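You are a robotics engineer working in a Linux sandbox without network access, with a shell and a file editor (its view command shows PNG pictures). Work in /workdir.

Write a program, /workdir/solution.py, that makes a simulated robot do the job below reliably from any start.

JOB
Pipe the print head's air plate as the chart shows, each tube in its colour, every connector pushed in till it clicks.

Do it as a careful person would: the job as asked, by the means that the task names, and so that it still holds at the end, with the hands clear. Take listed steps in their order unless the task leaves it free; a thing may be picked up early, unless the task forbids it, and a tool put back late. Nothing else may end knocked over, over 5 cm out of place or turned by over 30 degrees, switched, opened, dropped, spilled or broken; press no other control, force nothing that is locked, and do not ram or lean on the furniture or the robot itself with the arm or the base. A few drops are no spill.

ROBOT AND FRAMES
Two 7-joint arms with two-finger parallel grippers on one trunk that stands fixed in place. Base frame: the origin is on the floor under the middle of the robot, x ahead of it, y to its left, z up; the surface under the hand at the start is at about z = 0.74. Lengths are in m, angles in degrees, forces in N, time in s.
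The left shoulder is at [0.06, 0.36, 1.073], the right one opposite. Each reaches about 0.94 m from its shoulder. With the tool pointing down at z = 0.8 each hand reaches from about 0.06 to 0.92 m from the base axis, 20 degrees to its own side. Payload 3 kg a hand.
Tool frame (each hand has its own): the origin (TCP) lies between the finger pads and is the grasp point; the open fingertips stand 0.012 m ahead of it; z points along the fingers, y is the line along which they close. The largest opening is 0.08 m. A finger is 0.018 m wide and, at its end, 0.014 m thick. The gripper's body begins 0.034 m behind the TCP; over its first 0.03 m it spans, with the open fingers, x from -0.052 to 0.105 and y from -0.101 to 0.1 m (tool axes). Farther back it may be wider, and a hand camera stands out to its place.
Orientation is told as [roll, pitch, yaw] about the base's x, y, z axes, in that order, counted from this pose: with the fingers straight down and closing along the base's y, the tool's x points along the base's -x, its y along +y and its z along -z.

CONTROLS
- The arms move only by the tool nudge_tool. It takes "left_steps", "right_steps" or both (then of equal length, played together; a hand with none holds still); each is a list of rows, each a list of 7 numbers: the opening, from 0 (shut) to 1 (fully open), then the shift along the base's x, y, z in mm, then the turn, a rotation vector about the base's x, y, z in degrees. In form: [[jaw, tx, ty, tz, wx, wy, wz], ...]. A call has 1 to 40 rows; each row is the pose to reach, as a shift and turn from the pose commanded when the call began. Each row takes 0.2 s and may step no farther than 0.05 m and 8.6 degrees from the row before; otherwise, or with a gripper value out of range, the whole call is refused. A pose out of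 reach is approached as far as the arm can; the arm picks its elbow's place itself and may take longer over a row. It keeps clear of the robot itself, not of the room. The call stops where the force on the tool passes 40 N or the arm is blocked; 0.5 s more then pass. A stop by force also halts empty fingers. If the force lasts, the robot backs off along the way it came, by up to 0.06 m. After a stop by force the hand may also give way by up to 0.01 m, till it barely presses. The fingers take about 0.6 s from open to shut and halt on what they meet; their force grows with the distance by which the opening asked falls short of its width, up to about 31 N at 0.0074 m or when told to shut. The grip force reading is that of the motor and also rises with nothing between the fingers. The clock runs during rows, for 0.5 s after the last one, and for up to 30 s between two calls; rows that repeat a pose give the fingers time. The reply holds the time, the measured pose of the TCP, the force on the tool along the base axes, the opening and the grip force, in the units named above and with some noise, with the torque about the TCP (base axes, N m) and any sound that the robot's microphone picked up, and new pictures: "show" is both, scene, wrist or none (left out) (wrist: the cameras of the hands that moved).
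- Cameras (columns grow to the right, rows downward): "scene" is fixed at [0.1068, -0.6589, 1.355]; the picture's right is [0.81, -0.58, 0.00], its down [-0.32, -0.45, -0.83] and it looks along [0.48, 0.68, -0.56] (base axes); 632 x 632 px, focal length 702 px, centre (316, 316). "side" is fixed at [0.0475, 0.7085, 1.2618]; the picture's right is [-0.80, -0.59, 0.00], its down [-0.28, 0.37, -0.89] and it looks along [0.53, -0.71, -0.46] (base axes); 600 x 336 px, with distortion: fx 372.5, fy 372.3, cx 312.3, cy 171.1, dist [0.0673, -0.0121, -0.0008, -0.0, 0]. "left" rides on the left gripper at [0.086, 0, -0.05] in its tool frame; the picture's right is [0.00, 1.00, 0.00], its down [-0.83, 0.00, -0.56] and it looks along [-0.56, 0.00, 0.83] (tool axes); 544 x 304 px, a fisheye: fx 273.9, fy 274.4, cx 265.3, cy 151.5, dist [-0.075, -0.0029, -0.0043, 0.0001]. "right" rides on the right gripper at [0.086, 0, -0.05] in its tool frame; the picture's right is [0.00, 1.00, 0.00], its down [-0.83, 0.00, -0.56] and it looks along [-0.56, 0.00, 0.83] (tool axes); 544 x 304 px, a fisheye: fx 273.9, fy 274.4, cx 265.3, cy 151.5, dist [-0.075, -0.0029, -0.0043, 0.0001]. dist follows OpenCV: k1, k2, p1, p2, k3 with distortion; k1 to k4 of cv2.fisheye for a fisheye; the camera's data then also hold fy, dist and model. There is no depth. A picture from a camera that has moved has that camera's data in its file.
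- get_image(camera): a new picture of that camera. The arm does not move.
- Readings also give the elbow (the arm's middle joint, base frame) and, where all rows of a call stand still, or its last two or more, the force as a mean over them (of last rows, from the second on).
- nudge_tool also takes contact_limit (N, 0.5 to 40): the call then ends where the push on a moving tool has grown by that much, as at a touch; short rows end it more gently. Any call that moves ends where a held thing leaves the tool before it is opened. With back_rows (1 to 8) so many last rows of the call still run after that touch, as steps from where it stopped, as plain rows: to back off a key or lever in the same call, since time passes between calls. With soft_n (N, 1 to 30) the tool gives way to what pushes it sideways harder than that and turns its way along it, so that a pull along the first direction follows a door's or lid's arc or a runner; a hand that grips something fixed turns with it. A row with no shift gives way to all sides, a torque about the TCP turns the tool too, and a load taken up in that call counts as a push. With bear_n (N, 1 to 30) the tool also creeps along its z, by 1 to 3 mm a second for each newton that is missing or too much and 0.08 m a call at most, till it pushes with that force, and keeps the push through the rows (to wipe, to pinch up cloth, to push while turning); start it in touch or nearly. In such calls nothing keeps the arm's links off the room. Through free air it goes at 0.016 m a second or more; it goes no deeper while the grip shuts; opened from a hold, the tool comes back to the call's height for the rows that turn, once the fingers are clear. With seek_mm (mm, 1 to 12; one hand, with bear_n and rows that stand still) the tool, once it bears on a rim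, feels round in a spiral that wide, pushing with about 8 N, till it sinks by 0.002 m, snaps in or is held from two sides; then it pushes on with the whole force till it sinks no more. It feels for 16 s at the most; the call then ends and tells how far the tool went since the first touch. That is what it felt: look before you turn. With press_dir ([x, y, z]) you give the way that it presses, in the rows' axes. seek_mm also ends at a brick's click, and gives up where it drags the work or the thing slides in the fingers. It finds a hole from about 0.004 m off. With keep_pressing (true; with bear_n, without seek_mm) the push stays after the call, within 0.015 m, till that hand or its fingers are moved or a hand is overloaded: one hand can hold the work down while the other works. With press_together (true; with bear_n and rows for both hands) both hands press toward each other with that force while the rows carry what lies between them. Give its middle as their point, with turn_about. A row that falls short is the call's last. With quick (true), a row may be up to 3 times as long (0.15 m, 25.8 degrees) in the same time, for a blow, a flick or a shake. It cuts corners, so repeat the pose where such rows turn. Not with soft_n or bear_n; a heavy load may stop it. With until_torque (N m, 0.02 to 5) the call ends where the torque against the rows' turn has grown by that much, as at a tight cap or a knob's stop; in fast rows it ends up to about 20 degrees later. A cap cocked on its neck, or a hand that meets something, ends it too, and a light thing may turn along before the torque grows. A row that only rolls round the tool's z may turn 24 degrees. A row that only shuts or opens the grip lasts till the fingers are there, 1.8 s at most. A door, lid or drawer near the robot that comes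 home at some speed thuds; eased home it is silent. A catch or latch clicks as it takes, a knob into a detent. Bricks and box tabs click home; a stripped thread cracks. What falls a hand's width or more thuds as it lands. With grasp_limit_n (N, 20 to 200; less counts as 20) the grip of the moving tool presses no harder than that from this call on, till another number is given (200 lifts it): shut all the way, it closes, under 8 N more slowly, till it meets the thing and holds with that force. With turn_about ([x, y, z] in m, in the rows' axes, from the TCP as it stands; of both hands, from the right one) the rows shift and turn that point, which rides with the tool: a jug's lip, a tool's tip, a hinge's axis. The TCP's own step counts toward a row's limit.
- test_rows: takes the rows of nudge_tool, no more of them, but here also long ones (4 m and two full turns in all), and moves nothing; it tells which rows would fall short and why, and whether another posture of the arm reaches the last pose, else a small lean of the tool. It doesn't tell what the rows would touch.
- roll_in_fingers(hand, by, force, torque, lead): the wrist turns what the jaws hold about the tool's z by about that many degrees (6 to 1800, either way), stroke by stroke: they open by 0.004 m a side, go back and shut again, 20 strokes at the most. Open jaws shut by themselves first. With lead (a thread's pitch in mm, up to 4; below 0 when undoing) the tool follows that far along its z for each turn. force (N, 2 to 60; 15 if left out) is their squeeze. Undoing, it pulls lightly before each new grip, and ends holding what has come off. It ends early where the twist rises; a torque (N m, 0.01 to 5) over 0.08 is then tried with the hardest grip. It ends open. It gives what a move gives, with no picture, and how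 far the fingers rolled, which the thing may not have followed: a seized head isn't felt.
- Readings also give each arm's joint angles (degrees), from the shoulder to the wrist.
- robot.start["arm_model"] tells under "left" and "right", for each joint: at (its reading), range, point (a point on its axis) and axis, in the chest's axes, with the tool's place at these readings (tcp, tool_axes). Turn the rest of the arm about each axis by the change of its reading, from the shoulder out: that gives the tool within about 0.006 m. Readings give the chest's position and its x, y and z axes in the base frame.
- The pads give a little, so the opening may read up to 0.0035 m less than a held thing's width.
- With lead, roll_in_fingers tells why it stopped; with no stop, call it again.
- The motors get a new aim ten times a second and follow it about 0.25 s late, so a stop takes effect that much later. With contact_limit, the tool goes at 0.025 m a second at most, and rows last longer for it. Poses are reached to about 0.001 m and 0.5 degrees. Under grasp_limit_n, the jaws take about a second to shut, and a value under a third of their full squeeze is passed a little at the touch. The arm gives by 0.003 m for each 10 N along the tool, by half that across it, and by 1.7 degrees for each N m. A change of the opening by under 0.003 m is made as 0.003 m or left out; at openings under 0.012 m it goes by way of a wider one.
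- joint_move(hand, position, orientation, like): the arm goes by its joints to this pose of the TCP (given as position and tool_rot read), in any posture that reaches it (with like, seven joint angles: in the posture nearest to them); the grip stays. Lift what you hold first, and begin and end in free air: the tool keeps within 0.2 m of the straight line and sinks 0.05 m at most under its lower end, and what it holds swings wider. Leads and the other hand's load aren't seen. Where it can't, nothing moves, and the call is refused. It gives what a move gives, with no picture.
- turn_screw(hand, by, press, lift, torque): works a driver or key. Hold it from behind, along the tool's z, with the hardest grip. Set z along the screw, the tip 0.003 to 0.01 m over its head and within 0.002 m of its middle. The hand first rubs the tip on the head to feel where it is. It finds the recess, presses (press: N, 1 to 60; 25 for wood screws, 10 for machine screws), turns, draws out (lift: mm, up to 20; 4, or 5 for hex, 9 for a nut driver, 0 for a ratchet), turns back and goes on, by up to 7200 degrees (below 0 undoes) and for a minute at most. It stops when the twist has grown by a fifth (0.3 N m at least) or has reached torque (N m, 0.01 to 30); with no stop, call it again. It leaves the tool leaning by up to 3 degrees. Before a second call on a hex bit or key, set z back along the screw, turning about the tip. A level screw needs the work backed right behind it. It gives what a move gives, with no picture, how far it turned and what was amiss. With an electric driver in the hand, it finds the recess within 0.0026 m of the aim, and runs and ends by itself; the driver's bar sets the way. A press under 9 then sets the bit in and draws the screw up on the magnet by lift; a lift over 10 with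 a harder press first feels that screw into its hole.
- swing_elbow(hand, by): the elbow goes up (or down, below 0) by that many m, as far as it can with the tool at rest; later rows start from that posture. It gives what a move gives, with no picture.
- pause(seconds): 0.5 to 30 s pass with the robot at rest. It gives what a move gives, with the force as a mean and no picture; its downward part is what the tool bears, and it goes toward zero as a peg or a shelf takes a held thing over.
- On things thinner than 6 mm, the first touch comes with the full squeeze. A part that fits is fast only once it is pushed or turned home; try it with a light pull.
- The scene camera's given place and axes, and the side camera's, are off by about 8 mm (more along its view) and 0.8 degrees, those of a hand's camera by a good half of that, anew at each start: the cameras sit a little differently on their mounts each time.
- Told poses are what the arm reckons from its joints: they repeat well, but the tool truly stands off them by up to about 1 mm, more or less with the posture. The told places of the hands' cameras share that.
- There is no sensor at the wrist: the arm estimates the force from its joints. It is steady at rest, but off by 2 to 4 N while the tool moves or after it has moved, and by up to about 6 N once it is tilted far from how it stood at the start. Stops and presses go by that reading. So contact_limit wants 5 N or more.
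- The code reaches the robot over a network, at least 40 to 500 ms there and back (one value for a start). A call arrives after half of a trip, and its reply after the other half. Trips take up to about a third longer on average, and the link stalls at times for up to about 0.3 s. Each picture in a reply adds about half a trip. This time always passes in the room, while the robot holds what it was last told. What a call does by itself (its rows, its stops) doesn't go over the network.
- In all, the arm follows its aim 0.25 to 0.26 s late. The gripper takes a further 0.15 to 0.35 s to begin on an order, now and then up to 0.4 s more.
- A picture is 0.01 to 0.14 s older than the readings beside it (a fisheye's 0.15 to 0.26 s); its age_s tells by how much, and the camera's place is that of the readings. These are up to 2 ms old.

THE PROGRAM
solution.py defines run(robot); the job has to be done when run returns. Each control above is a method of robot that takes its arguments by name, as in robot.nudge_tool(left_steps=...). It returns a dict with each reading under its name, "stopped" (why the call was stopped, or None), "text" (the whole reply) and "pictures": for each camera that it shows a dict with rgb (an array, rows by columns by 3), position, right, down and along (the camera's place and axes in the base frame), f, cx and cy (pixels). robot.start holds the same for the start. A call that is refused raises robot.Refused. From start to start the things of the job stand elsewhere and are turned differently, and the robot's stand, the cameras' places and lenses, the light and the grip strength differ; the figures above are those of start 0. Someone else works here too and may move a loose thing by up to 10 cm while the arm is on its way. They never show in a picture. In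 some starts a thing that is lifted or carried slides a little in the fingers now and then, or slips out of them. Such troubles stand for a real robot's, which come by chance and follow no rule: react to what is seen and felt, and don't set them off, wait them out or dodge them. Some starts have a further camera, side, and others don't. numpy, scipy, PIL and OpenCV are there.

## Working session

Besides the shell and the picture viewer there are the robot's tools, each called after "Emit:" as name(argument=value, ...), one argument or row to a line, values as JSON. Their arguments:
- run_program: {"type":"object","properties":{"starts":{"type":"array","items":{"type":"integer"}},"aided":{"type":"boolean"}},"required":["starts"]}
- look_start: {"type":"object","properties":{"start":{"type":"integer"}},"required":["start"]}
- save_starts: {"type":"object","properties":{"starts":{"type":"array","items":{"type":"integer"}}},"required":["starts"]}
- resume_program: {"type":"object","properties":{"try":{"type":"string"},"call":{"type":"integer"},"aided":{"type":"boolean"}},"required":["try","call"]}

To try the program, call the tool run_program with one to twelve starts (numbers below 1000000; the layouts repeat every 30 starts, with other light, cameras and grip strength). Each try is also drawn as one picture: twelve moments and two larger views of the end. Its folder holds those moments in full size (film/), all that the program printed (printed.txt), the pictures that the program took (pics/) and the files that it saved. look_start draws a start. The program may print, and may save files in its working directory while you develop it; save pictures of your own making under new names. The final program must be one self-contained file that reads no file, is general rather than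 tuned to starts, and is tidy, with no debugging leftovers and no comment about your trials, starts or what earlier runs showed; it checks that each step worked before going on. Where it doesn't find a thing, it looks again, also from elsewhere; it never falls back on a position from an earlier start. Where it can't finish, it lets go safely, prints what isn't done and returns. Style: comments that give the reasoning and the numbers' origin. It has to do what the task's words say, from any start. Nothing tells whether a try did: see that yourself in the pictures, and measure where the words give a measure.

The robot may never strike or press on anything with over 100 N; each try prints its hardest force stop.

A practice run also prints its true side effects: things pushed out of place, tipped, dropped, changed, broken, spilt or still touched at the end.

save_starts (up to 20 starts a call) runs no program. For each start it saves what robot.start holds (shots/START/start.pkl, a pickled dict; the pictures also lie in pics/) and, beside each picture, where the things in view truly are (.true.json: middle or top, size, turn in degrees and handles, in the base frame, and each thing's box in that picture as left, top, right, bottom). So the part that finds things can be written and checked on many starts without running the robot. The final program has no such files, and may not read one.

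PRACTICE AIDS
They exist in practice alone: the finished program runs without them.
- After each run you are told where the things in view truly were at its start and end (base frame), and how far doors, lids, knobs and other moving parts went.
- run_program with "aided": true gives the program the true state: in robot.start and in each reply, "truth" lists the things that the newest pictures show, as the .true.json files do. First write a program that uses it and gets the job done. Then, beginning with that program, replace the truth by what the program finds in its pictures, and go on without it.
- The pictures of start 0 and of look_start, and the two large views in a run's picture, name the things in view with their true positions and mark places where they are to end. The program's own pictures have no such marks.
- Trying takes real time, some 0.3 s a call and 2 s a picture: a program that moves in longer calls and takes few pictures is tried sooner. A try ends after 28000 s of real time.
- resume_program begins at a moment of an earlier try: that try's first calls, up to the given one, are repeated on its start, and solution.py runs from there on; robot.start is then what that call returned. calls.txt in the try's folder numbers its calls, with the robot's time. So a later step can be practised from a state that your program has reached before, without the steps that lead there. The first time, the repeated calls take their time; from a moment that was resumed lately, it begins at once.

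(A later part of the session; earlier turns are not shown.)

```bash
cd /workdir && wc -l src/*.py && cat src/f_steps.py
```

```text
  105 src/a_geom.py
   96 src/b_rig.py
  131 src/c_plate.py
  152 src/d_table.py
   50 src/dbg.py
  168 src/e_fit.py
  576 src/f_steps.py
 1278 total

# ---------------------------------------------------------------- the job

# The chart, from left to right, so that the right hand always comes from the side that has no
# tubes yet. The far port is first: at the second one the tube then leads away from the hand.
CHART = [
    ("black", "AIR", "P"),
    ("green", "SQUEEGEE DOWN", "1A"), ("orange", "SQUEEGEE UP", "1B"),
    ("green", "FLOOD DOWN", "2A"), ("orange", "FLOOD UP", "2B"),
    ("orange", "LIFT DOWN", "3B"), ("green", "LIFT UP", "3A"),
]
# The bearing on which the right hand stands off each port. It keeps the camera between the
# collars, the fingers off the neighbouring connector and, at the cylinders, the hand off the chart.
APPROACH = {name: -120 for name in PORTS} | {
    "AIR": -65, "P": -65, "1A": -65, "1B": -105, "2A": -65, "2B": -95, "3A": -85, "3B": -95}

SLANT = 38          # between the fingers and a held connector: room for the tube above, the plate below
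# The TCP stands this far above a held barrel's middle and off its axis. The fingers reach 15 mm
# below the TCP, the barrel 13 mm below its middle, so the barrel meets the collar first.
GRIP_HEIGHT, GRIP_DEPTH = 0.007, 0.004
# Where a hand pinches a tube, from a barrel's middle: at least, at best and at most. The left hand's
# short end then hangs clear of the plate, and far enough below for the right hand to take it.
HOLD = {"left": (0.113, 0.118, 0.133), "right": (0.068, 0.083, 0.098)}
SPAN = TUBE_LENGTH + 2 * CONNECTOR_HALF     # from one barrel's middle to the other
SEAT = 0.01         # how deep a stem goes in
SAG = 0.037         # the length that a tube takes up in bending from level to hanging
CLEAR = 1.03        # a height over the arches of the fitted tubes, which rise to 0.98
HEADING = 25        # the way a tube runs in the left hand: about that of the arches
# The left hand then leans to the left of that, round the tube, out of the right hand's way.
OFFERING = turn(level(HEADING) * -42) @ tool_axes(0, 0, HEADING + 180)
LEAN_AWAY = turn(level(HEADING) * -10)
HANDOVER = np.array([0.5, 0.0, 1.36])       # both hands reach it, and a tube hangs clear of the arches
PASSING = -110      # the bearing from the left hand to the right one there; it suits both wrists' ranges
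PARK = {"left": ([0.46, 0.36, 1.12], [0, 0, -90]), "right": ([0.46, -0.2, 1.12], [0, -10, 90])}
POSTURE = {"left": [0, -28, 0, 139, 0, 69, -90], "right": [18, -24, 0, 137, 11, 64, -76]}
ELBOW_IN = [-46, -67, 41, 157, 38, 85]      # for either arm, over a point near its shoulder


def slanted(bearing, slant):
    """A hand that stands off its TCP on a bearing, leaning so many degrees, the camera below."""
    return tool_axes(0, -slant, bearing + 180)


def upright_grip(slant):
    """A connector as it ought to lie in the tool's frame."""
    axes = slanted(0, slant)
    return Connector([-GRIP_DEPTH, 0, -GRIP_HEIGHT] @ axes, -UP @ axes)


def vantage(target, axes, back=0.0):
    """The TCP from which the camera sees a hanging connector from 25 degrees above, against the
    table, and the fingers stay 6 cm short of it."""
    sight = unit(axes @ SIGHT * [1, 1, 0]) * 0.91 - UP * 0.42
    return target - sight * (0.175 + back) - axes @ LENS


class Piper:
    """The left hand holds a tube so that both connectors hang down; the right hand takes one after
    the other out of the air, upright as they have to go in, and plugs it."""

    def __init__(self, robot):
        self.rig = Rig(robot)
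        self.plate = None
        self.seated = {}        # the ports that have clicked, and where each was found
        self.from_end = 0       # how far from a barrel's middle the tube is held
        self.origin = {}        # where each hand last found a tube

    def holds(self, hand):
        """Shut fingers read 0.0027 on a tube and 0.012 on a barrel."""
        return self.rig.jaw[hand] == 0 and self.rig.opening(hand) > 0.0012

    def holds_barrel(self):
        return self.holds("right") and 0.0105 < self.rig.opening("right") < 0.0135

    def lift(self, hand):
        """Feels a hand's way up out of the tubes. Where one has caught on it, the hand gives way to
        its pull, and then backs out along the fingers or to either side."""
        rig = self.rig
        for way in ([0, 0, -1], [0, 1, 0], [0, -1, 0], [1, 0, 0], [0, 1, 0], [0, -1, 0]):
            place = rig.place(hand)
            if place[2] > CLEAR or rig.go(hand, [*place[:2], CLEAR + 0.03], stride=0.005, contact_limit=15):
                return
            dbg.state(rig, "  CAUGHT"); dbg.scene(rig, "caught")  #DBG
            rig.go(hand, rig.place(hand) + unit(rig.force(hand)) * 0.03, stride=0.005, contact_limit=15)
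            rig.go(hand, rig.place(hand) + rig.axes(hand) @ way * 0.07, stride=0.005, contact_limit=15)
        raise Trouble(f"the {hand} hand is caught")

    def park(self, hand):
        self.lift(hand)
        self.rig.settle(hand, *PARK[hand], POSTURE[hand])

    # ------------------------------------------------------------ looking

    def survey(self):
        """Finds the plate and trims both hand cameras on it."""
        rig, down = self.rig, tool_axes(0, 30, 0)
        dbg.tag = "cal"  #DBG
        self.park("left")
        for spot in ((0.53, -0.08), (0.53, 0.05), (0.53, -0.22), (0.65, -0.08)):
            rig.go("right", view_of([*spot, COLLAR_TOP], 0.37, down), down, hold=2)
            pictures = {"right": [rig.look("right")], "left": []}
            plate = spot_plate(pictures["right"][0])
            if plate is None:
                continue
            # Each view: the spot on the plate, its distance, and the hand's pitch and yaw.
            for hand, views in (
                    ("right", ((-0.02, -0.07, 0.21, 25, -50), (-0.03, 0.08, 0.21, 25, 10),
                               (-0.02, 0.03, 0.23, -5, 55), (-0.03, -0.08, 0.21, 20, 115))),
                    ("left", ((-0.03, 0.08, 0.23, 15, 50), (-0.03, 0.06, 0.22, 20, -10), (-0.02, 0.05, 0.23, 0, -70)))):
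                for x, y, distance, pitch, yaw in views:
                    axes = tool_axes(0, pitch, yaw)
                    rig.go(hand, view_of(plate.at(x, y), distance, axes), axes, hold=2)
                    pictures[hand].append(rig.look(hand))
                rig.go(hand, [0.44, SHOULDER[hand][1], 1.12], tool_axes(*PARK[hand][1]))
            self.plate = calibrate(rig, plate, pictures)
            if self.plate is not None:
                pickle.dump((self.plate.middle, self.plate.yaw, rig.trim), open("cal.pkl", "wb"))  #DBG
                self.park("left")
                self.park("right")
                return
        raise Trouble("the plate was not found")

    def locate(self, hand, colour, guess, axes):
        """A hanging connector near guess, from two pictures of a hand so turned. If it doesn't show,
        the hand looks again from farther back, and against another background."""
        rig = self.rig
        rig.jaw[hand] = 0.8
        dbg.tag = "hang"  #DBG
        for swing, back in ((0, 0.0), (0, 0.05), (0, 0.0), (-20, 0.05), (-20, 0.0)):
            turned, pictures = turn(UP * swing) @ axes, []
            for side in (0.055, -0.055):
                rig.go(hand, vantage(guess.middle, turned, back) + turned[:, 1] * side, turned, hold=2)
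                pictures.append(rig.look(hand))
            spotted, score = spot_connector(pictures, colour, guess, 0.04 + back)
            fitted, share = fit_any_tilt(pictures, colour, spotted)
            dbg.say("  locate", dbg.n, "off", (fitted.middle - guess.middle) * 1000, "tilt", np.degrees(fitted.axis[:2]), round(score, 2), round(share, 2), dbg.near(fitted.middle))  #DBG
            if score > 0.35 and share > 0.7:
                if back == 0:
                    return fitted
                guess = Connector(fitted.middle, guess.axis)
        raise Trouble(f"no {colour} connector hangs where it should")

    def in_hand(self, colour, held, picture=None, both_ends=False):
        """The connector in the right hand, in the tool's frame, measured anew; or None."""
        place, axes = self.rig.place("right"), self.rig.axes("right")
        seen = measure_held(picture or self.rig.look("right"), colour,
                            Connector(place + axes @ held.middle, axes @ held.axis), axes[:, 1], both_ends)
        return seen and Connector((seen.middle - place) @ axes * [1, 0, 1], held.axis)

    # ------------------------------------------------------------ fetching a tube

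    def pinch(self, hand, colour, spot):
        """Looks for a tube of the colour round a spot on that hand's side of the plate, and lifts it.
        Tells whether one lay there."""
        rig, side, failed = self.rig, SIDE[hand], []
        middle = np.r_[self.plate.at(spot[0], spot[1] * side)[:2], TABLE]
        neutral = tool_axes(0, 0, -50 * side)       # from here the short way round is never past the wrist's stop
        for _ in range(6):
            axes = tool_axes(0, 25, -90 * side)
            rig.jaw[hand] = 1.0
            dbg.tag = "table"  #DBG
            rig.go(hand, view_of(middle - [0, 0.04 * side, 0], 0.4, axes), axes, hold=2)
            table = TableMap(rig.look(hand), middle, (0.36, 0.24))
            choice = best_pinch(table, self.plate, hand, colour, HOLD[hand], failed)
            if choice is None:
                return False
            point, yaw, course, self.from_end = choice
            axes, reach = tool_axes(0, 0, yaw), (point - SHOULDER[hand]) * [1, 1, 0]
            # On the way down the wrist passes the shoulder's height, and needs room there.
            shaft = (point + unit(reach) * max(NEAR - np.linalg.norm(reach), 0))[:2].tolist()
            rig.jaw[hand] = PINCH_OPENING / 0.08
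            rig.go(hand, [*shaft, CLEAR + 0.05], neutral)
            rig.go(hand, axes=axes)
            if np.linalg.norm(reach) < NEAR:
                rig.settle(hand, [*shaft, CLEAR + 0.05], [0, 0, yaw], [*ELBOW_IN, rig.joints(hand)[6] - 20])
            rig.go(hand, [*shaft, TABLE + 0.1], axes)
            rig.go(hand, [*point[:2], TABLE + 0.06], axes, stride=0.012, hold=2)
            dbg.tag = "over"  #DBG
            # The tube may have been moved since the first picture.
            offset = tube_offset(rig.look(hand), colour, course, axes[:, 1])
            if offset is not None:
                point = point + offset
                rig.go(hand, [*point[:2], TABLE + 0.018], axes, stride=0.005, contact_limit=10)
                # The fingertips, 0.012 ahead of the TCP, have to touch the table to get round a 4 mm tube.
                rig.go(hand, [*point[:2], TABLE + 0.009], axes, stride=0.001, contact_limit=6)
                rig.set_jaw(hand, 0)
                dbg.state(rig, "  pinched")  #DBG
                if not self.holds(hand) or rig.opening(hand) > 0.0045:
                    rig.set_jaw(hand, PINCH_OPENING)
            rig.go(hand, [*shaft, TABLE + 0.1], axes, stride=0.02)
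            rig.go(hand, [*shaft, 1.15], axes, stride=0.025)
            rig.go(hand, axes=neutral)
            if np.linalg.norm(reach) < NEAR:
                self.park(hand)
            if self.holds(hand):
                self.origin[hand] = point
                return True
            failed.append(point)
        raise Trouble(f"the {colour} tube could not be picked up")

    def hand_over(self, colour):
        """The right hand holds a tube at or near one end; the left one takes it near the other."""
        rig, across = self.rig, level(PASSING)
        rig.go("right", [HANDOVER[0], rig.place("right")[1], HANDOVER[2]], stride=0.025)
        rig.go("right", HANDOVER, slanted(PASSING, 0), stride=0.025)
        # From a held barrel the tube first rises, so it hangs higher and farther out.
        out, down = (0.0, SPAN - 0.1) if self.holds_barrel() else (0.035, SPAN - SAG - self.from_end)
        hanging = Connector(HANDOVER - across * out - UP * down, -UP)
        # Level and with the camera on top, so that the tube lies in the fingers as after a pinch.
        axes = slanted(PASSING + 180, 90) @ turn([0, 0, 180])
        rig.go("left", vantage(hanging.middle, axes, 0.06), tool_axes(0, 0, -20))
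        rig.go("left", vantage(hanging.middle, axes, 0.03), axes)
        for _ in range(3):
            hanging = self.locate("left", colour, hanging, axes)
            point, pictures = hanging.middle + UP * HOLD["left"][1], []
            dbg.tag = "tube"  #DBG
            for side in (-0.035, 0.035):
                rig.go("left", point - across * 0.06 - UP * 0.02 + axes[:, 1] * side, axes, hold=2)
                pictures.append(rig.look("left"))
            point = spot_tube(pictures, colour, point)
            if point is None:
                continue
            rig.jaw["left"] = 0.4
            rig.go("left", point - across * 0.05, axes)
            rig.go("left", point - across * 0.002, axes, stride=0.015, hold=2)
            rig.set_jaw("left", 0)
            rig.look("left"); dbg.state(rig, "  handed")  #DBG
            if self.holds("left"):
                break
            rig.set_jaw("left", 0.05)
            rig.go("left", point - across * 0.06)
        else:
            raise Trouble("the left hand missed the tube")
        self.from_end = HOLD["left"][1]
        # The hands swap roles like a see-saw, so that the right one's end is not let fall or kinked.
        pivot, chord = np.cross(UP, across), HANDOVER - point
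        for share in np.linspace(0.2, 1, 5):
            place, tipped = point + UP * 0.05 * share, turn(pivot * 80 * share)
            rig.move({"left": (place, tipped @ axes),
                      "right": (place + turn(pivot * 130 * share) @ chord, tipped @ slanted(PASSING, 0))}, stride=0.03)
        dbg.tag = "seesaw"; rig.look("left"); rig.look("right"); dbg.state(rig, "  seesaw")  #DBG
        rig.set_jaw("right", 0.04)
        rig.go("right", rig.place("right") + across * 0.06, stride=0.02)
        self.park("right")
        rig.go("left", place + [0, 0.1, 0], tool_axes(0, 0, 0), stride=0.025)

    def fetch(self, colour):
        """Gets a tube into the left hand, unless it has one."""
        # The tubes lie 0.2 to 0.45 m to the sides of the plate's middle.
        for spot in ((0, 0.32), (0.12, 0.25), (-0.08, 0.25), (0, 0.46)):
            for hand in SIDE:
                if not any(map(self.holds, SIDE)) and not self.pinch(hand, colour, spot):
                    self.park(hand)
        if self.holds("right"):
            self.hand_over(colour)
        if not self.holds("left"):
            raise Trouble(f"no {colour} tube was found")

    def put_down(self, hand):
        """Lays the hand's tube where there has been room for one. Going sideways as it goes down,
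        the hand leaves both ends trailing."""
        rig, side = self.rig, SIDE[hand]
        spot = self.origin.get(hand, self.plate.at(0, 0.32 * side))
< truncated lines 273-320 >
            rig.set_jaw("right", 0.048)
            rig.go("right", place + level(bearing) * 0.05, stride=0.015)
        raise Trouble("the connector was missed")

    def press_home(self, bearing, rest):
        """Pushes on a connector whose stem is in its port, till it clicks or slides in the fingers.
        One that stands aslant there is wedged, so the hand rocks it 5 degrees either way about its
        tip, under a growing load. rest is the force reading without any."""
        rig, floor = self.rig, self.rig.place("right")[2] - 0.007
        plan = [(load, angle) for load in (20, 24, 28) for angle in 2.5 * np.array([-1, -1, 1, 1, 1, 1, -1, -1])]
        lever = UP * (CONNECTOR_HALF + GRIP_HEIGHT - 0.003) + level(bearing) * GRIP_DEPTH
        for _ in range(60):
            if "snap" in rig.heard or not plan or rig.place("right")[2] < floor:
                break
            force = rig.force("right") - rest
            if force[2] < plan[0][0]:
                # The arm gives 0.3 to 0.7 mm for each newton, and not straight; the side push is taken out.
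                shift, rock = force * [0.0003, 0.0003, 0] - UP * (0.003 if force[2] < 12 else 0.0015), np.eye(3)
            else:
                rock = turn(level(bearing + 90) * plan.pop(0)[1])
                shift = rock @ lever - lever
            rig.go("right", rig.place("right") + shift, rock @ rig.axes("right"), hold=2, contact_limit=40)
        dbg.say("   pressed", dbg.n, len(plan), rig.force("right") - rest, round((rig.place("right")[2] - floor - 0.007) * 1000, 1), rig.heard[7:])  #DBG
        # The arm is let relax, or it would jump when the fingers open.
        for _ in range(8):
            force = rig.force("right") - rest
            if force[2] > 4:
                rig.go("right", rig.place("right") + force * 0.0003, hold=2)

    def grip_in_port(self, port, depth, bearing):
        """The open fingers close on a connector whose stem stands so deep in a port. Gives it in the
        tool's frame, or None."""
        rig, axes, held = self.rig, slanted(bearing, SLANT), upright_grip(SLANT)
        rig.go("right", port - UP * depth - axes @ held.along(CONNECTOR_HALF), axes, stride=0.004, contact_limit=10, hold=2)
        rig.set_jaw("right", 0)
        return held if self.holds_barrel() else None

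    def stem(self, held):
        """Where the tip of the right hand's connector is."""
        return self.rig.place("right") + self.rig.axes("right") @ held.along(CONNECTOR_HALF)

    def plug(self, name, colour, held, escort=None):
        """Plugs the held connector into a port. The left hand keeps the offset escort from the stem."""
        rig, bearing, port = self.rig, APPROACH[name], self.plate.port(name)
        axes, aim = slanted(bearing, angle_between(held.axis, UP)), np.zeros(3)

        def stem_to(tip, **options):
            place = tip - axes @ held.along(CONNECTOR_HALF)
            if escort is None:
                return rig.go("right", place, axes, **options)
            for _ in range(4):
                stopped = not rig.move({"right": (place, axes), "left": (tip + escort, OFFERING)}, **options)
                if stopped or np.linalg.norm(rig.place("right") - place) < 0.003:
                    return not stopped
                # The robot ends a move that brings one arm too near the other.
                away = level(bearing) * -0.015 - UP * 0.003
                escort[:] += away
                rig.go("left", rig.place("left") + away)
            raise Trouble("the arms are in each other's way")

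        # The second end stays on a leash of 0.33 m, so it goes no higher than it has to.
        stem_to(port + UP * (0.2 if escort is not None else 0.13), stride=0.025)
        rig.raise_elbow("right")
        # The arm's errors change with its posture, so the port is measured again in this one.
        dbg.tag = "port"  #DBG
        rays, measured = [], [held]
        for side in (0.035, -0.035):
            stem_to(port + UP * 0.08 + level(bearing + 90) * side, stride=0.02, hold=2)
            picture = rig.look("right")
            measured.append(self.in_hand(colour, held, picture) or measured[-1])
            collar = find_collar(picture, port, 0.006)
            if collar is not None:
                rays.append((picture.eye, unit(collar - picture.eye)))
        dbg.say("  port", name, len(rays), (meeting_point(rays, port) - port) * 1000, np.array([m.middle @ np.cross([0, 1, 0], m.axis) for m in measured]) * 1000 + 0.0001)  #DBG
        port = meeting_point(rays, port)
        # The connector's distance from the camera is the least sure, so it is the median of the three.
        outwards = np.cross([0, 1, 0], held.axis)
        errors = [(other.middle - measured[-1].middle) @ outwards for other in measured]
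        held = Connector(measured[-1].middle + outwards * np.median(errors), held.axis)
        stem_to(port + UP * 0.06, stride=0.02)
        for attempt in range(6):
            if not self.holds_barrel():
                raise Trouble("the connector slipped out")
            stem_to(port + aim + UP * 0.018, stride=0.01)
            rest = rig.force("right")
            stem_to(port + aim + UP * 0.002, stride=0.004, contact_limit=8, hold=2)
            rig.heard = ""
            dbg.held(rig, held, port)  #DBG
            if escort is not None:
                rig.go("left", port - UP * 0.005 + escort)
            rig.go("right", hold=4, bear_n=22, seek_mm=4, press_dir=[0, 0, -1])
            dbg.held(rig, held, port)  #DBG
            dbg.tag = "stuck"  #DBG
            for regrip in (False, True, True):
                if "snap" in rig.heard or not self.holds_barrel():
                    break
                held = self.in_hand(colour, held) or held
                tip = self.stem(held) - port
                dbg.held(rig, held, port)  #DBG
                # A stem meets the port's catch 6.5 mm in; beside the collar it sinks by 9 mm or more.
                if not (-0.0085 < tip[2] < -0.004 and np.linalg.norm(tip[:2]) < 0.0065):
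                    break
                if regrip:
                    rig.set_jaw("right", 0.018)
                    held = self.grip_in_port(port, 0.008, bearing)
                    if held is None:
                        raise Trouble("the connector slipped out")
                    axes = slanted(bearing, SLANT)
                self.press_home(bearing, rest)
            if "snap" in rig.heard:
                break
            tip = self.stem(held) - port
            if tip[2] > -0.004:
                aim = level(bearing) * 0.003 * (1 + attempt // 2) * (-1) ** (attempt + 1)
            elif np.linalg.norm(tip[:2]) > 0.0035:
                # A stem that has slid off the collar stands on the side where it was off.
                aim = aim - unit(tip * [1, 1, 0]) * 0.004
            rig.go("right", rig.place("right") + UP * 0.035, stride=0.003, hold=2, contact_limit=30)
            dbg.tag = "held"  #DBG
            held = self.in_hand(colour, held) or held
        else:
            raise Trouble(f"the connector did not click into {name}")
        self.seated[name] = port
        self.withdraw(bearing)

    def withdraw(self, bearing):
        """The right hand lets go of a connector at a port and leaves on a bearing."""
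        rig = self.rig
        rig.set_jaw("right", 0.022)
        rig.go("right", rig.place("right") + level(bearing) * 0.04 + UP * 0.02, stride=0.005, contact_limit=10)
        rig.go("right", rig.place("right") + [0, -0.03, 0.06], slanted(-85, 25), stride=0.02)

    def lay_aside(self, first, second):
        """Lays a finished arch over with the gripper's body: to the left, or the black one towards
        the robot. Left upright, it would sag over the next ports. It springs back unless it is held
        down for some seconds."""
        rig, far, near = self.rig, self.plate.port(first), self.plate.port(second)
        # Square to the arch, as far as the camera then keeps off the chart. The black loop is narrow
        # and sags towards the hand.
        bearing, run_up = (-25, 0.15) if first == "AIR" else (min(bearing_of(far - near) - 90, -60), 0.11)
        # At that height the fingertips pass 25 mm over the fitted connectors, and they go down
        # between the valves and the cylinders, or in front of the plate.
        middle = (far + near) / 2 + UP * 0.075
        start = middle + level(bearing) * run_up + UP * 0.02
        end = middle + (far - near) * 0.12 - level(bearing) * 0.08
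        rig.jaw["right"] = 0.02
        rig.go("right", start, slanted(bearing, 0), stride=0.025)
        rig.go("right", end, stride=0.005, contact_limit=18)
        rig.go("right", end - UP * 0.045, stride=0.005, contact_limit=12)
        rig.wait(5)
        dbg.leans(self, "pressed")  #DBG
        # The arch lies tight round the fingers and would hang on to them, so they leave as they came.
        rig.go("right", end + level(bearing) * 0.035, stride=0.005, contact_limit=18)
        rig.go("right", start, stride=0.005, contact_limit=18)

    def pipe(self, colour, first, second):
        """Fits one tube, from whatever an earlier go at it has left."""
        rig = self.rig
        for name in (first, second):
            if name in self.seated:
                self.unplug(name)
        self.fetch(colour)
        # The first end is offered beside the plate, high enough for the right hand to pass over the arches.
        below = Connector([0.48, min(self.plate.middle[1] + 0.27, 0.25), CLEAR], [-0.04, 0, -1])
        station = below.middle - level(HEADING) * 0.035 + UP * (SPAN - self.from_end - SAG)
        rig.go("left", [*rig.place("left")[:2], station[2]], tool_axes(0, 0, -70), stride=0.025)
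        rig.move({"left": (station, OFFERING), "right": (below.middle + [0.07, -0.22, 0.06], slanted(-60, 25))}, stride=0.025)
        rig.wait(4)         # the swing dies down in about 2 s, and the tube goes on sagging for longer
        hanging, held = self.take(colour, below, -60, 0.007, -0.0025, -1)
        drop = rig.place("left")[2] - hanging.middle[2]
        # The left arm reaches from 0.5 to 0.87 m so turned; beyond that the tube has to slant.
        port = self.plate.port(first)
        distance = np.linalg.norm((port - SHOULDER["left"])[:2])
        inwards = level(135) * max(distance - 0.87, 0) + level(0) * np.clip(1.4 * (0.5 - distance), 0, 0.06)
        # The right wrist has come close under the left hand, and moves off before it turns.
        rig.go("right", rig.place("right") + level(-80) * 0.04 + UP * 0.008, slanted(-60, SLANT), stride=0.015)
        # It goes along on the left, clear of the right wrist, with some slack in the tube.
        self.plug(first, colour, held, level(65) * 0.05 + inwards + UP * (drop - 0.005))
        # The second end is offered to the right of the last arch. It hangs 48 mm out and 14 degrees aslant.
        outwards = level(HEADING + 180)
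        place = port + outwards * 0.03 + inwards + UP * (drop + 0.001)
        guess = Connector(place + outwards * 0.047 - UP * (SPAN - drop - 0.052), outwards * 0.25 - UP)
        rig.go("right", guess.middle + level(-80) * 0.12 + UP * 0.03, slanted(-80, 25))
        rig.go("left", place, OFFERING, stride=0.015)
        rig.wait(2.5)
        hanging, held = self.take(colour, guess, -80, 0.002, 0.0013, 3)
        rig.set_jaw("left", 0.02)
        rig.go("left", place - rig.axes("left")[:, 2] * 0.03, stride=0.02)
        rig.go("left", place + level(115) * 0.13 + UP * 0.1, turn(level(HEADING) * 25) @ OFFERING)
        self.park("left")
        self.plug(second, colour, held)
        self.lay_aside(first, second)
        self.park("right")
        dbg.tag = "done"; rig.look("right"); dbg.leans(self, "done")  #DBG

    # ------------------------------------------------------------ when a step fails

    def let_go(self, hand):
        """Opens a hand, feels its way out and parks it."""
        rig = self.rig
        rig.set_jaw(hand, 0.025)
        if rig.place(hand)[2] < CLEAR + 0.2:
            rig.go(hand, rig.place(hand) - rig.axes(hand)[:, 2] * 0.05, stride=0.005, contact_limit=15)
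        self.park(hand)

    def unplug(self, name):
        """Pulls out the one fitted end of a tube and lifts the tube by it. That is the surest way
        to get hold of a tube whose other end lies somewhere on the plate."""
        rig, bearing = self.rig, APPROACH[name]
        port = self.seated[name]
        rig.jaw["right"] = 0.3
        rig.go("right", port + level(bearing) * 0.04 + UP * 0.16, slanted(bearing, SLANT), stride=0.025)
        rig.go("right", port + level(bearing) * 0.035 + UP * 0.04, stride=0.01)
        rig.heard = ""
        if self.grip_in_port(port, SEAT, bearing):
            rig.go("right", rig.place("right") + UP * 0.03, stride=0.001, contact_limit=35)
        dbg.state(rig, "  unplug " + rig.heard)  #DBG
        if "pop" not in rig.heard:
            raise Trouble(f"the connector does not come out of {name}")
        del self.seated[name]
        if not rig.go("right", rig.place("right") + UP * 0.37, stride=0.005, contact_limit=15):
            raise Trouble("the tube is caught")

    def recover(self, ports, afresh):
        """Frees the hands after a failed step. One keeps the tube if that is nowhere plugged in,
        unless it is to be picked up afresh."""
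        rig = self.rig
        holding = [hand for hand in SIDE if self.holds(hand) and not self.seated.keys() & ports]
        if "right" in holding and rig.place("right")[2] < CLEAR:
            rise = UP * (CLEAR - rig.place("right")[2])
            rig.move({hand: (rig.place(hand) + rise, None) for hand in holding}, stride=0.005, contact_limit=30)
        for hand in SIDE:
            if hand not in holding[:1]:
                self.let_go(hand)
        if holding and afresh:
            self.put_down(holding[0])

    def missing(self):
        return [tube for tube in CHART if not self.seated.keys() >= set(tube[1:])]

    def work(self):
        """Fits the tubes in turn, with up to four goes at each."""
        self.survey()
        goes = dict.fromkeys(CHART, 0)
        while tube := next((tube for tube in self.missing() if goes[tube] < 4), None):
            goes[tube] += 1
            dbg.state(self.rig, f"== {tube[1]}")  #DBG
            try:
                self.pipe(*tube)
            except Trouble as trouble:
                print(f"{tube[1]} to {tube[2]}: {trouble}")
                dbg.say("TROUBLE", trouble); dbg.state(self.rig, ""); dbg.scene(self.rig, "trouble")  #DBG
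                self.recover(tube[1:], afresh=goes[tube] % 2 == 0)


def run(robot):
    piper = Piper(robot)
    try:
        piper.work()
    except Trouble as trouble:
        print(trouble)
        dbg.say("FATAL", trouble); dbg.state(piper.rig, "")  #DBG
    for colour, first, second in piper.missing():
        print(f"not done: the {colour} tube from {first} to {second}")
    dbg.scene(piper.rig, "end")  #DBG
```

```bash
cd /workdir && cat src/a_geom.py src/b_rig.py src/dbg.py build.sh
```

```text
import contextlib

import cv2
import numpy as np
from scipy import ndimage
from scipy.optimize import least_squares
from scipy.spatial.transform import Rotation

UP = np.array([0.0, 0.0, 1.0])


# ---------------------------------------------------------------- geometry

def unit(vector):
    vector = np.asarray(vector, float)
    return vector / np.linalg.norm(vector)


def level(bearing):
    """The level direction that lies so many degrees left of straight ahead."""
    return np.array([np.cos(np.radians(bearing)), np.sin(np.radians(bearing)), 0.0])


def bearing_of(vector):
    return np.degrees(np.arctan2(vector[1], vector[0]))


def angle_between(a, b):
    return np.degrees(np.arccos(np.clip(unit(a) @ unit(b), -1, 1)))


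def turn(vector):
    """The matrix of a rotation vector in degrees."""
    return Rotation.from_rotvec(vector, degrees=True).as_matrix()


def turn_from(a, b):
    """The least rotation that takes the direction a to b."""
    axis = np.cross(unit(a), unit(b))
    return turn(axis / max(np.linalg.norm(axis), 1e-9) * angle_between(a, b))


def tool_axes(roll, pitch, yaw):
    """The tool's x, y and z as columns, from an orientation as the robot tells it."""
    return Rotation.from_euler("xyz", [roll, pitch, yaw], degrees=True).as_matrix() @ np.diag([-1.0, 1.0, -1.0])


# ---------------------------------------------------------------- cameras

LENS = np.array([0.086, 0.0, -0.051])       # a hand camera's place in its tool frame
SIGHT = unit([-0.56, 0.0, 0.83])            # and the way it looks


class Picture:
    """A hand camera's picture. trim corrects the camera's told data: a shift (m) and a turn
    (rad) in the camera's own axes."""

    def __init__(self, data, trim):
        self.data = data
        self.rgb = data["rgb"].astype(np.float32)
        self.set_trim(trim)

    def set_trim(self, trim):
        data = self.data
        told = Rotation.from_matrix(np.array([data["right"], data["down"], data["along"]]).T)
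        self.eye = np.array(data["position"]) + told.apply(trim[:3])
        self.axes = (told * Rotation.from_rotvec(trim[3:6])).as_matrix()
        self.focal = np.array([data["f"], data["fy"]])
        self.centre = np.array([data["cx"], data["cy"]])

    def bend(self, angle):
        """The fisheye's image radius, over the angle off its axis."""
        return np.polyval([*self.data["dist"][::-1], 1.0], angle * angle)

    def project(self, points):
        local = (np.asarray(points) - self.eye) @ self.axes
        radius = np.hypot(local[..., 0], local[..., 1]) + 1e-12
        angle = np.minimum(np.arctan2(radius, local[..., 2]), 1.45)
        return self.centre + self.focal * local[..., :2] * (angle * self.bend(angle) / radius)[..., None]

    def shows(self, points, margin=3):
        """Whether points lie in the picture; its corners, past 62 degrees, are black."""
        rows, columns = self.rgb.shape[:2]
        pixel = self.project(points)
        sight = np.asarray(points) - self.eye
        ahead = sight @ self.axes[:, 2] > 0.47 * np.linalg.norm(sight, axis=-1)
        return ahead & np.all((pixel > margin) & (pixel < [columns - 1 - margin, rows - 1 - margin]), axis=-1)

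    def sample(self, points, image=None):
        """The image (by default the colours) at a two-dimensional array of points."""
        pixel = self.project(points).astype(np.float32)
        return cv2.remap(self.rgb if image is None else image, pixel[..., 0], pixel[..., 1],
                         cv2.INTER_LINEAR, borderMode=cv2.BORDER_REPLICATE)


def level_grid(middle, half, step):
    """Points of a level plane round middle; rows run along x and columns along y."""
    x, y = (np.arange(-round(h / step), round(h / step) + 1) * step for h in np.broadcast_to(half, 2))
    return np.stack(np.broadcast_arrays(x[:, None], y[None, :], 0.0), axis=-1) + middle


def view_of(target, distance, axes):
    """The TCP at which a hand so turned has the target in the middle of its picture."""
    return np.asarray(target) - axes @ (LENS + SIGHT * distance)


# ---------------------------------------------------------------- arms

class Trouble(Exception):
    """A step did not work."""


class Rig:
    """The two arms, with the newest readings and the trim of their cameras."""

    def __init__(self, robot):
        self.robot = robot
        self.reply = robot.start
        self.jaw = {hand: 1.0 for hand in ("left", "right")}
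        self.trim = {hand: np.zeros(6) for hand in ("left", "right")}
        self.heard = ""

    def take(self, reply):
        self.reply = reply
        self.heard += " ".join(line for line in reply["text"].splitlines() if line.startswith("heard"))
        dbg.reply(self)  #DBG

    def place(self, hand):
        return np.array(self.reply[hand + "_position"])

    def axes(self, hand):
        return tool_axes(*self.reply[hand + "_tool_rot"])

    def joints(self, hand):
        return np.array(self.reply[hand + "_joint angles"])

    def force(self, hand):
        return np.array(self.reply[hand + "_ft_force"])

    def opening(self, hand):
        return self.reply[hand + "_opening"]

    def move(self, goals, hold=0, stride=0.035, swing=8.0, **options):
        """Takes each hand of goals to its (place, axes) on a straight line, both together; None
        keeps either as it is. Rows are reckoned from the measured pose, so errors don't add up.
        stride (m) and swing (degrees) are a row's longest step. options go to nudge_tool and
        ask for a stop, so the move tells whether none came; without them a stop is trouble."""
        paths, count = {}, 1
        for hand, (place, axes) in goals.items():
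            shift = np.zeros(3) if place is None else np.asarray(place) - self.place(hand)
            spin = np.zeros(3) if axes is None else Rotation.from_matrix(
                axes @ self.axes(hand).T).as_rotvec(degrees=True)
            count = max(count, int(np.ceil(max(np.linalg.norm(shift) / stride, np.linalg.norm(spin) / swing))))
            paths[hand] = np.r_[shift * 1000, spin]
        shares, done = [*np.arange(1, count + 1) / count] + [1.0] * hold, 0.0
        while shares:
            part, shares = shares[:40], shares[40:]
            steps = {hand + "_steps": [[self.jaw[hand], *(path * (share - done)).tolist()] for share in part]
                     for hand, path in paths.items()}
            self.take(self.robot.nudge_tool(**steps, **options))
            if self.reply["stopped"]:
                if not options:
                    raise Trouble("a move was stopped: " + self.reply["stopped"])
                return False
            done = part[-1]
        dbg.goal(self, goals)  #DBG
        return True

    def go(self, hand, place=None, axes=None, **options):
        return self.move({hand: (place, axes)}, **options)

    def settle(self, hand, place, orientation, posture):
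        """Goes to a pose, and there to a known posture, from which the elbow wanders off move by move."""
        self.go(hand, place, tool_axes(*orientation))
        if np.abs(self.joints(hand) - posture).max() > 8:
            with contextlib.suppress(self.robot.Refused):
                self.take(self.robot.joint_move(hand=hand, position=place, orientation=orientation, like=np.round(posture).tolist()))

    def raise_elbow(self, hand):
        """Near the other arm the robot may swing an elbow far out and down, and it stays there."""
        if abs(self.joints(hand)[2]) > 45:
            with contextlib.suppress(self.robot.Refused):
                self.take(self.robot.swing_elbow(hand=hand, by=0.1))
            dbg.say("  elbow", dbg.n, np.array(self.reply[hand + "_joint angles"]).round(), self.reply["text"][-150:].replace("\n", " ") if 0 else "")  #DBG

    def set_jaw(self, hand, opening):
        """Opens or shuts the fingers to a width in m; a lone row lasts till they are there."""
        self.jaw[hand] = opening / 0.08
        self.go(hand, hold=3)

    def wait(self, seconds):
        self.take(self.robot.pause(seconds=seconds))

    def look(self, hand):
        """A picture from a hand at rest."""
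        reply = self.robot.get_image(camera=hand)
        # The camera's told place and the TCP's reading disagree by a millimetre; moves go by the reading.
        data = reply["pictures"][hand] | {"position": self.place(hand) + self.axes(hand) @ LENS}
        dbg.picture(self, hand, reply, data)  #DBG
        return Picture(data, self.trim[hand])

import pickle, time, os
class dbg:
    n=0; t0=time.time(); truth=[]; tag=''; out=None
    def say(*a):
        s=' '.join(str(x.round(3 if np.abs(x).max()<1.5 else 1).tolist()).replace(', ',',') if isinstance(x,np.ndarray) else str(round(float(x),4)) if isinstance(x,(float,np.floating)) else str(x) for x in a)
        if os.path.basename(os.getcwd())=='workdir': print(s)
        else: open('log.txt','a').write(s+'\n')
    def reply(rig):
        r=rig.reply; dbg.n+=1
        if 'truth' in r and r['truth']: dbg.truth=r['truth']
        h=[l for l in r['text'].splitlines() if l.startswith('heard')]
        if r['stopped'] or h: dbg.say('   call',dbg.n,r['clock'],'STOP',str(r['stopped'])[11:80],h)
        for l in r['text'].splitlines():
            if 'out of reach' in l: dbg.say('   call',dbg.n,'SHORT',l[:5],l[l.find('('):][:110])
    def goal(rig,goals):
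        for h,(p,R) in goals.items():
            e=0 if p is None else np.linalg.norm(rig.place(h)-p); a=0 if R is None else np.degrees(Rotation.from_matrix(R@rig.axes(h).T).magnitude())
            if e>0.004 or a>2: dbg.say('   call',dbg.n,'OFF',h,round(e,4),round(a,1),np.round(rig.reply[h+'_joint angles']).astype(int))
    def picture(rig,hand,r,data):
        dbg.n+=1
        if r.get('truth'): dbg.truth=r['truth']
        pickle.dump(dict(data=data,trim=rig.trim[hand],hand=hand,tag=dbg.tag,truth=r.get('truth'),reply={k:v for k,v in rig.reply.items() if k not in('pictures','truth','arm_model')}),open(f'p{dbg.n:03d}.pkl','wb'))
    def state(rig,t):
        r=rig.reply
        dbg.say(t,'call',dbg.n,'t',r['clock'],'real',int(time.time()-dbg.t0),*[f"{h[0]} {rig.place(h).round(3).tolist()} {np.round(r[h+'_tool_rot']).astype(int).tolist()} op {rig.opening(h)} q {np.round(r[h+'_joint angles']).astype(int).tolist()}".replace(', ',',') for h in('left','right')])
    def scene(rig,name):
        r=rig.robot.get_image(camera='scene'); dbg.n+=1; cv2.imwrite(f's{dbg.n:03d}_{name}.png',r['pictures']['scene']['rgb'][...,::-1])
    def near(p):
        ts=[t for t in dbg.truth if 'connector' in t['name']]
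        if not ts: return ''
        t=min(ts,key=lambda t:np.linalg.norm(np.array(t['centre'])-p)); d=np.array(t['centre'])-p
        return f"true {(d*1000).round(1).tolist()} tilt {t['tilt']}" if np.linalg.norm(d)<.03 else ''
    def held(rig,held,port=None):
        p,R=rig.place('right'),rig.axes('right')
        if not held: return dbg.say('   held none',dbg.n,dbg.near(p),'op',rig.opening('right'))
        dbg.say('   held',dbg.n,np.array([held.middle@held.axis,held.middle@np.cross([0,1,0],held.axis)])*1e3+0.,*([] if port is None else ['tip',(p+R@held.along(CONNECTOR_HALF)-port)*1000,rig.heard[7:]]),dbg.near(p+R@held.middle),'op',rig.opening('right'))

    def leans(piper,t=''):
        r=piper.rig.robot.get_image(camera='scene'); dbg.n+=1; cv2.imwrite(f's{dbg.n:03d}_lean.png',r['pictures']['scene']['rgb'][...,::-1]); o=[]
        for x in r.get('truth') or []:
            if 'air tube' in x['name'] and .8<x['top_z'] :
                b=[]
                for col,f,s in CHART:
                    if col in x['name']:
                        a,c=piper.plate.port(f),piper.plate.port(s); u=unit(a-c); d=np.array(x['centre'])-(a+c)/2; b.append((np.linalg.norm(d[:2])+(0 if s in piper.seated else 1),s,d@np.cross(UP,u)))
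                _,s,y=min(b); o.append(f"{s}:{y*1000:.0f}/{(x['top_z']-.832)*1000:.0f}")
        dbg.say('  LEAN',dbg.n,t,*sorted(o))
    def restore(robot,run,seated=(),jaw=(1,1)):
        p=Piper(robot); m,yaw,p.rig.trim=pickle.load(open(f'/workdir/runs/{run}/cal.pkl','rb')); p.plate=Plate(m,yaw); p.seated={s:p.plate.port(s) for s in seated}; p.rig.jaw=dict(zip(('left','right'),jaw))
        pickle.dump((m,yaw,p.rig.trim),open('cal.pkl','wb')); return p
#!/bin/sh
# build.sh [exp.py]: the parts, the debugging hooks and an experiment
cd /workdir; cat src/[a-z]_*.py src/dbg.py > core.py; cat core.py $1 > solution.py; python3 -m py_compile solution.py
```

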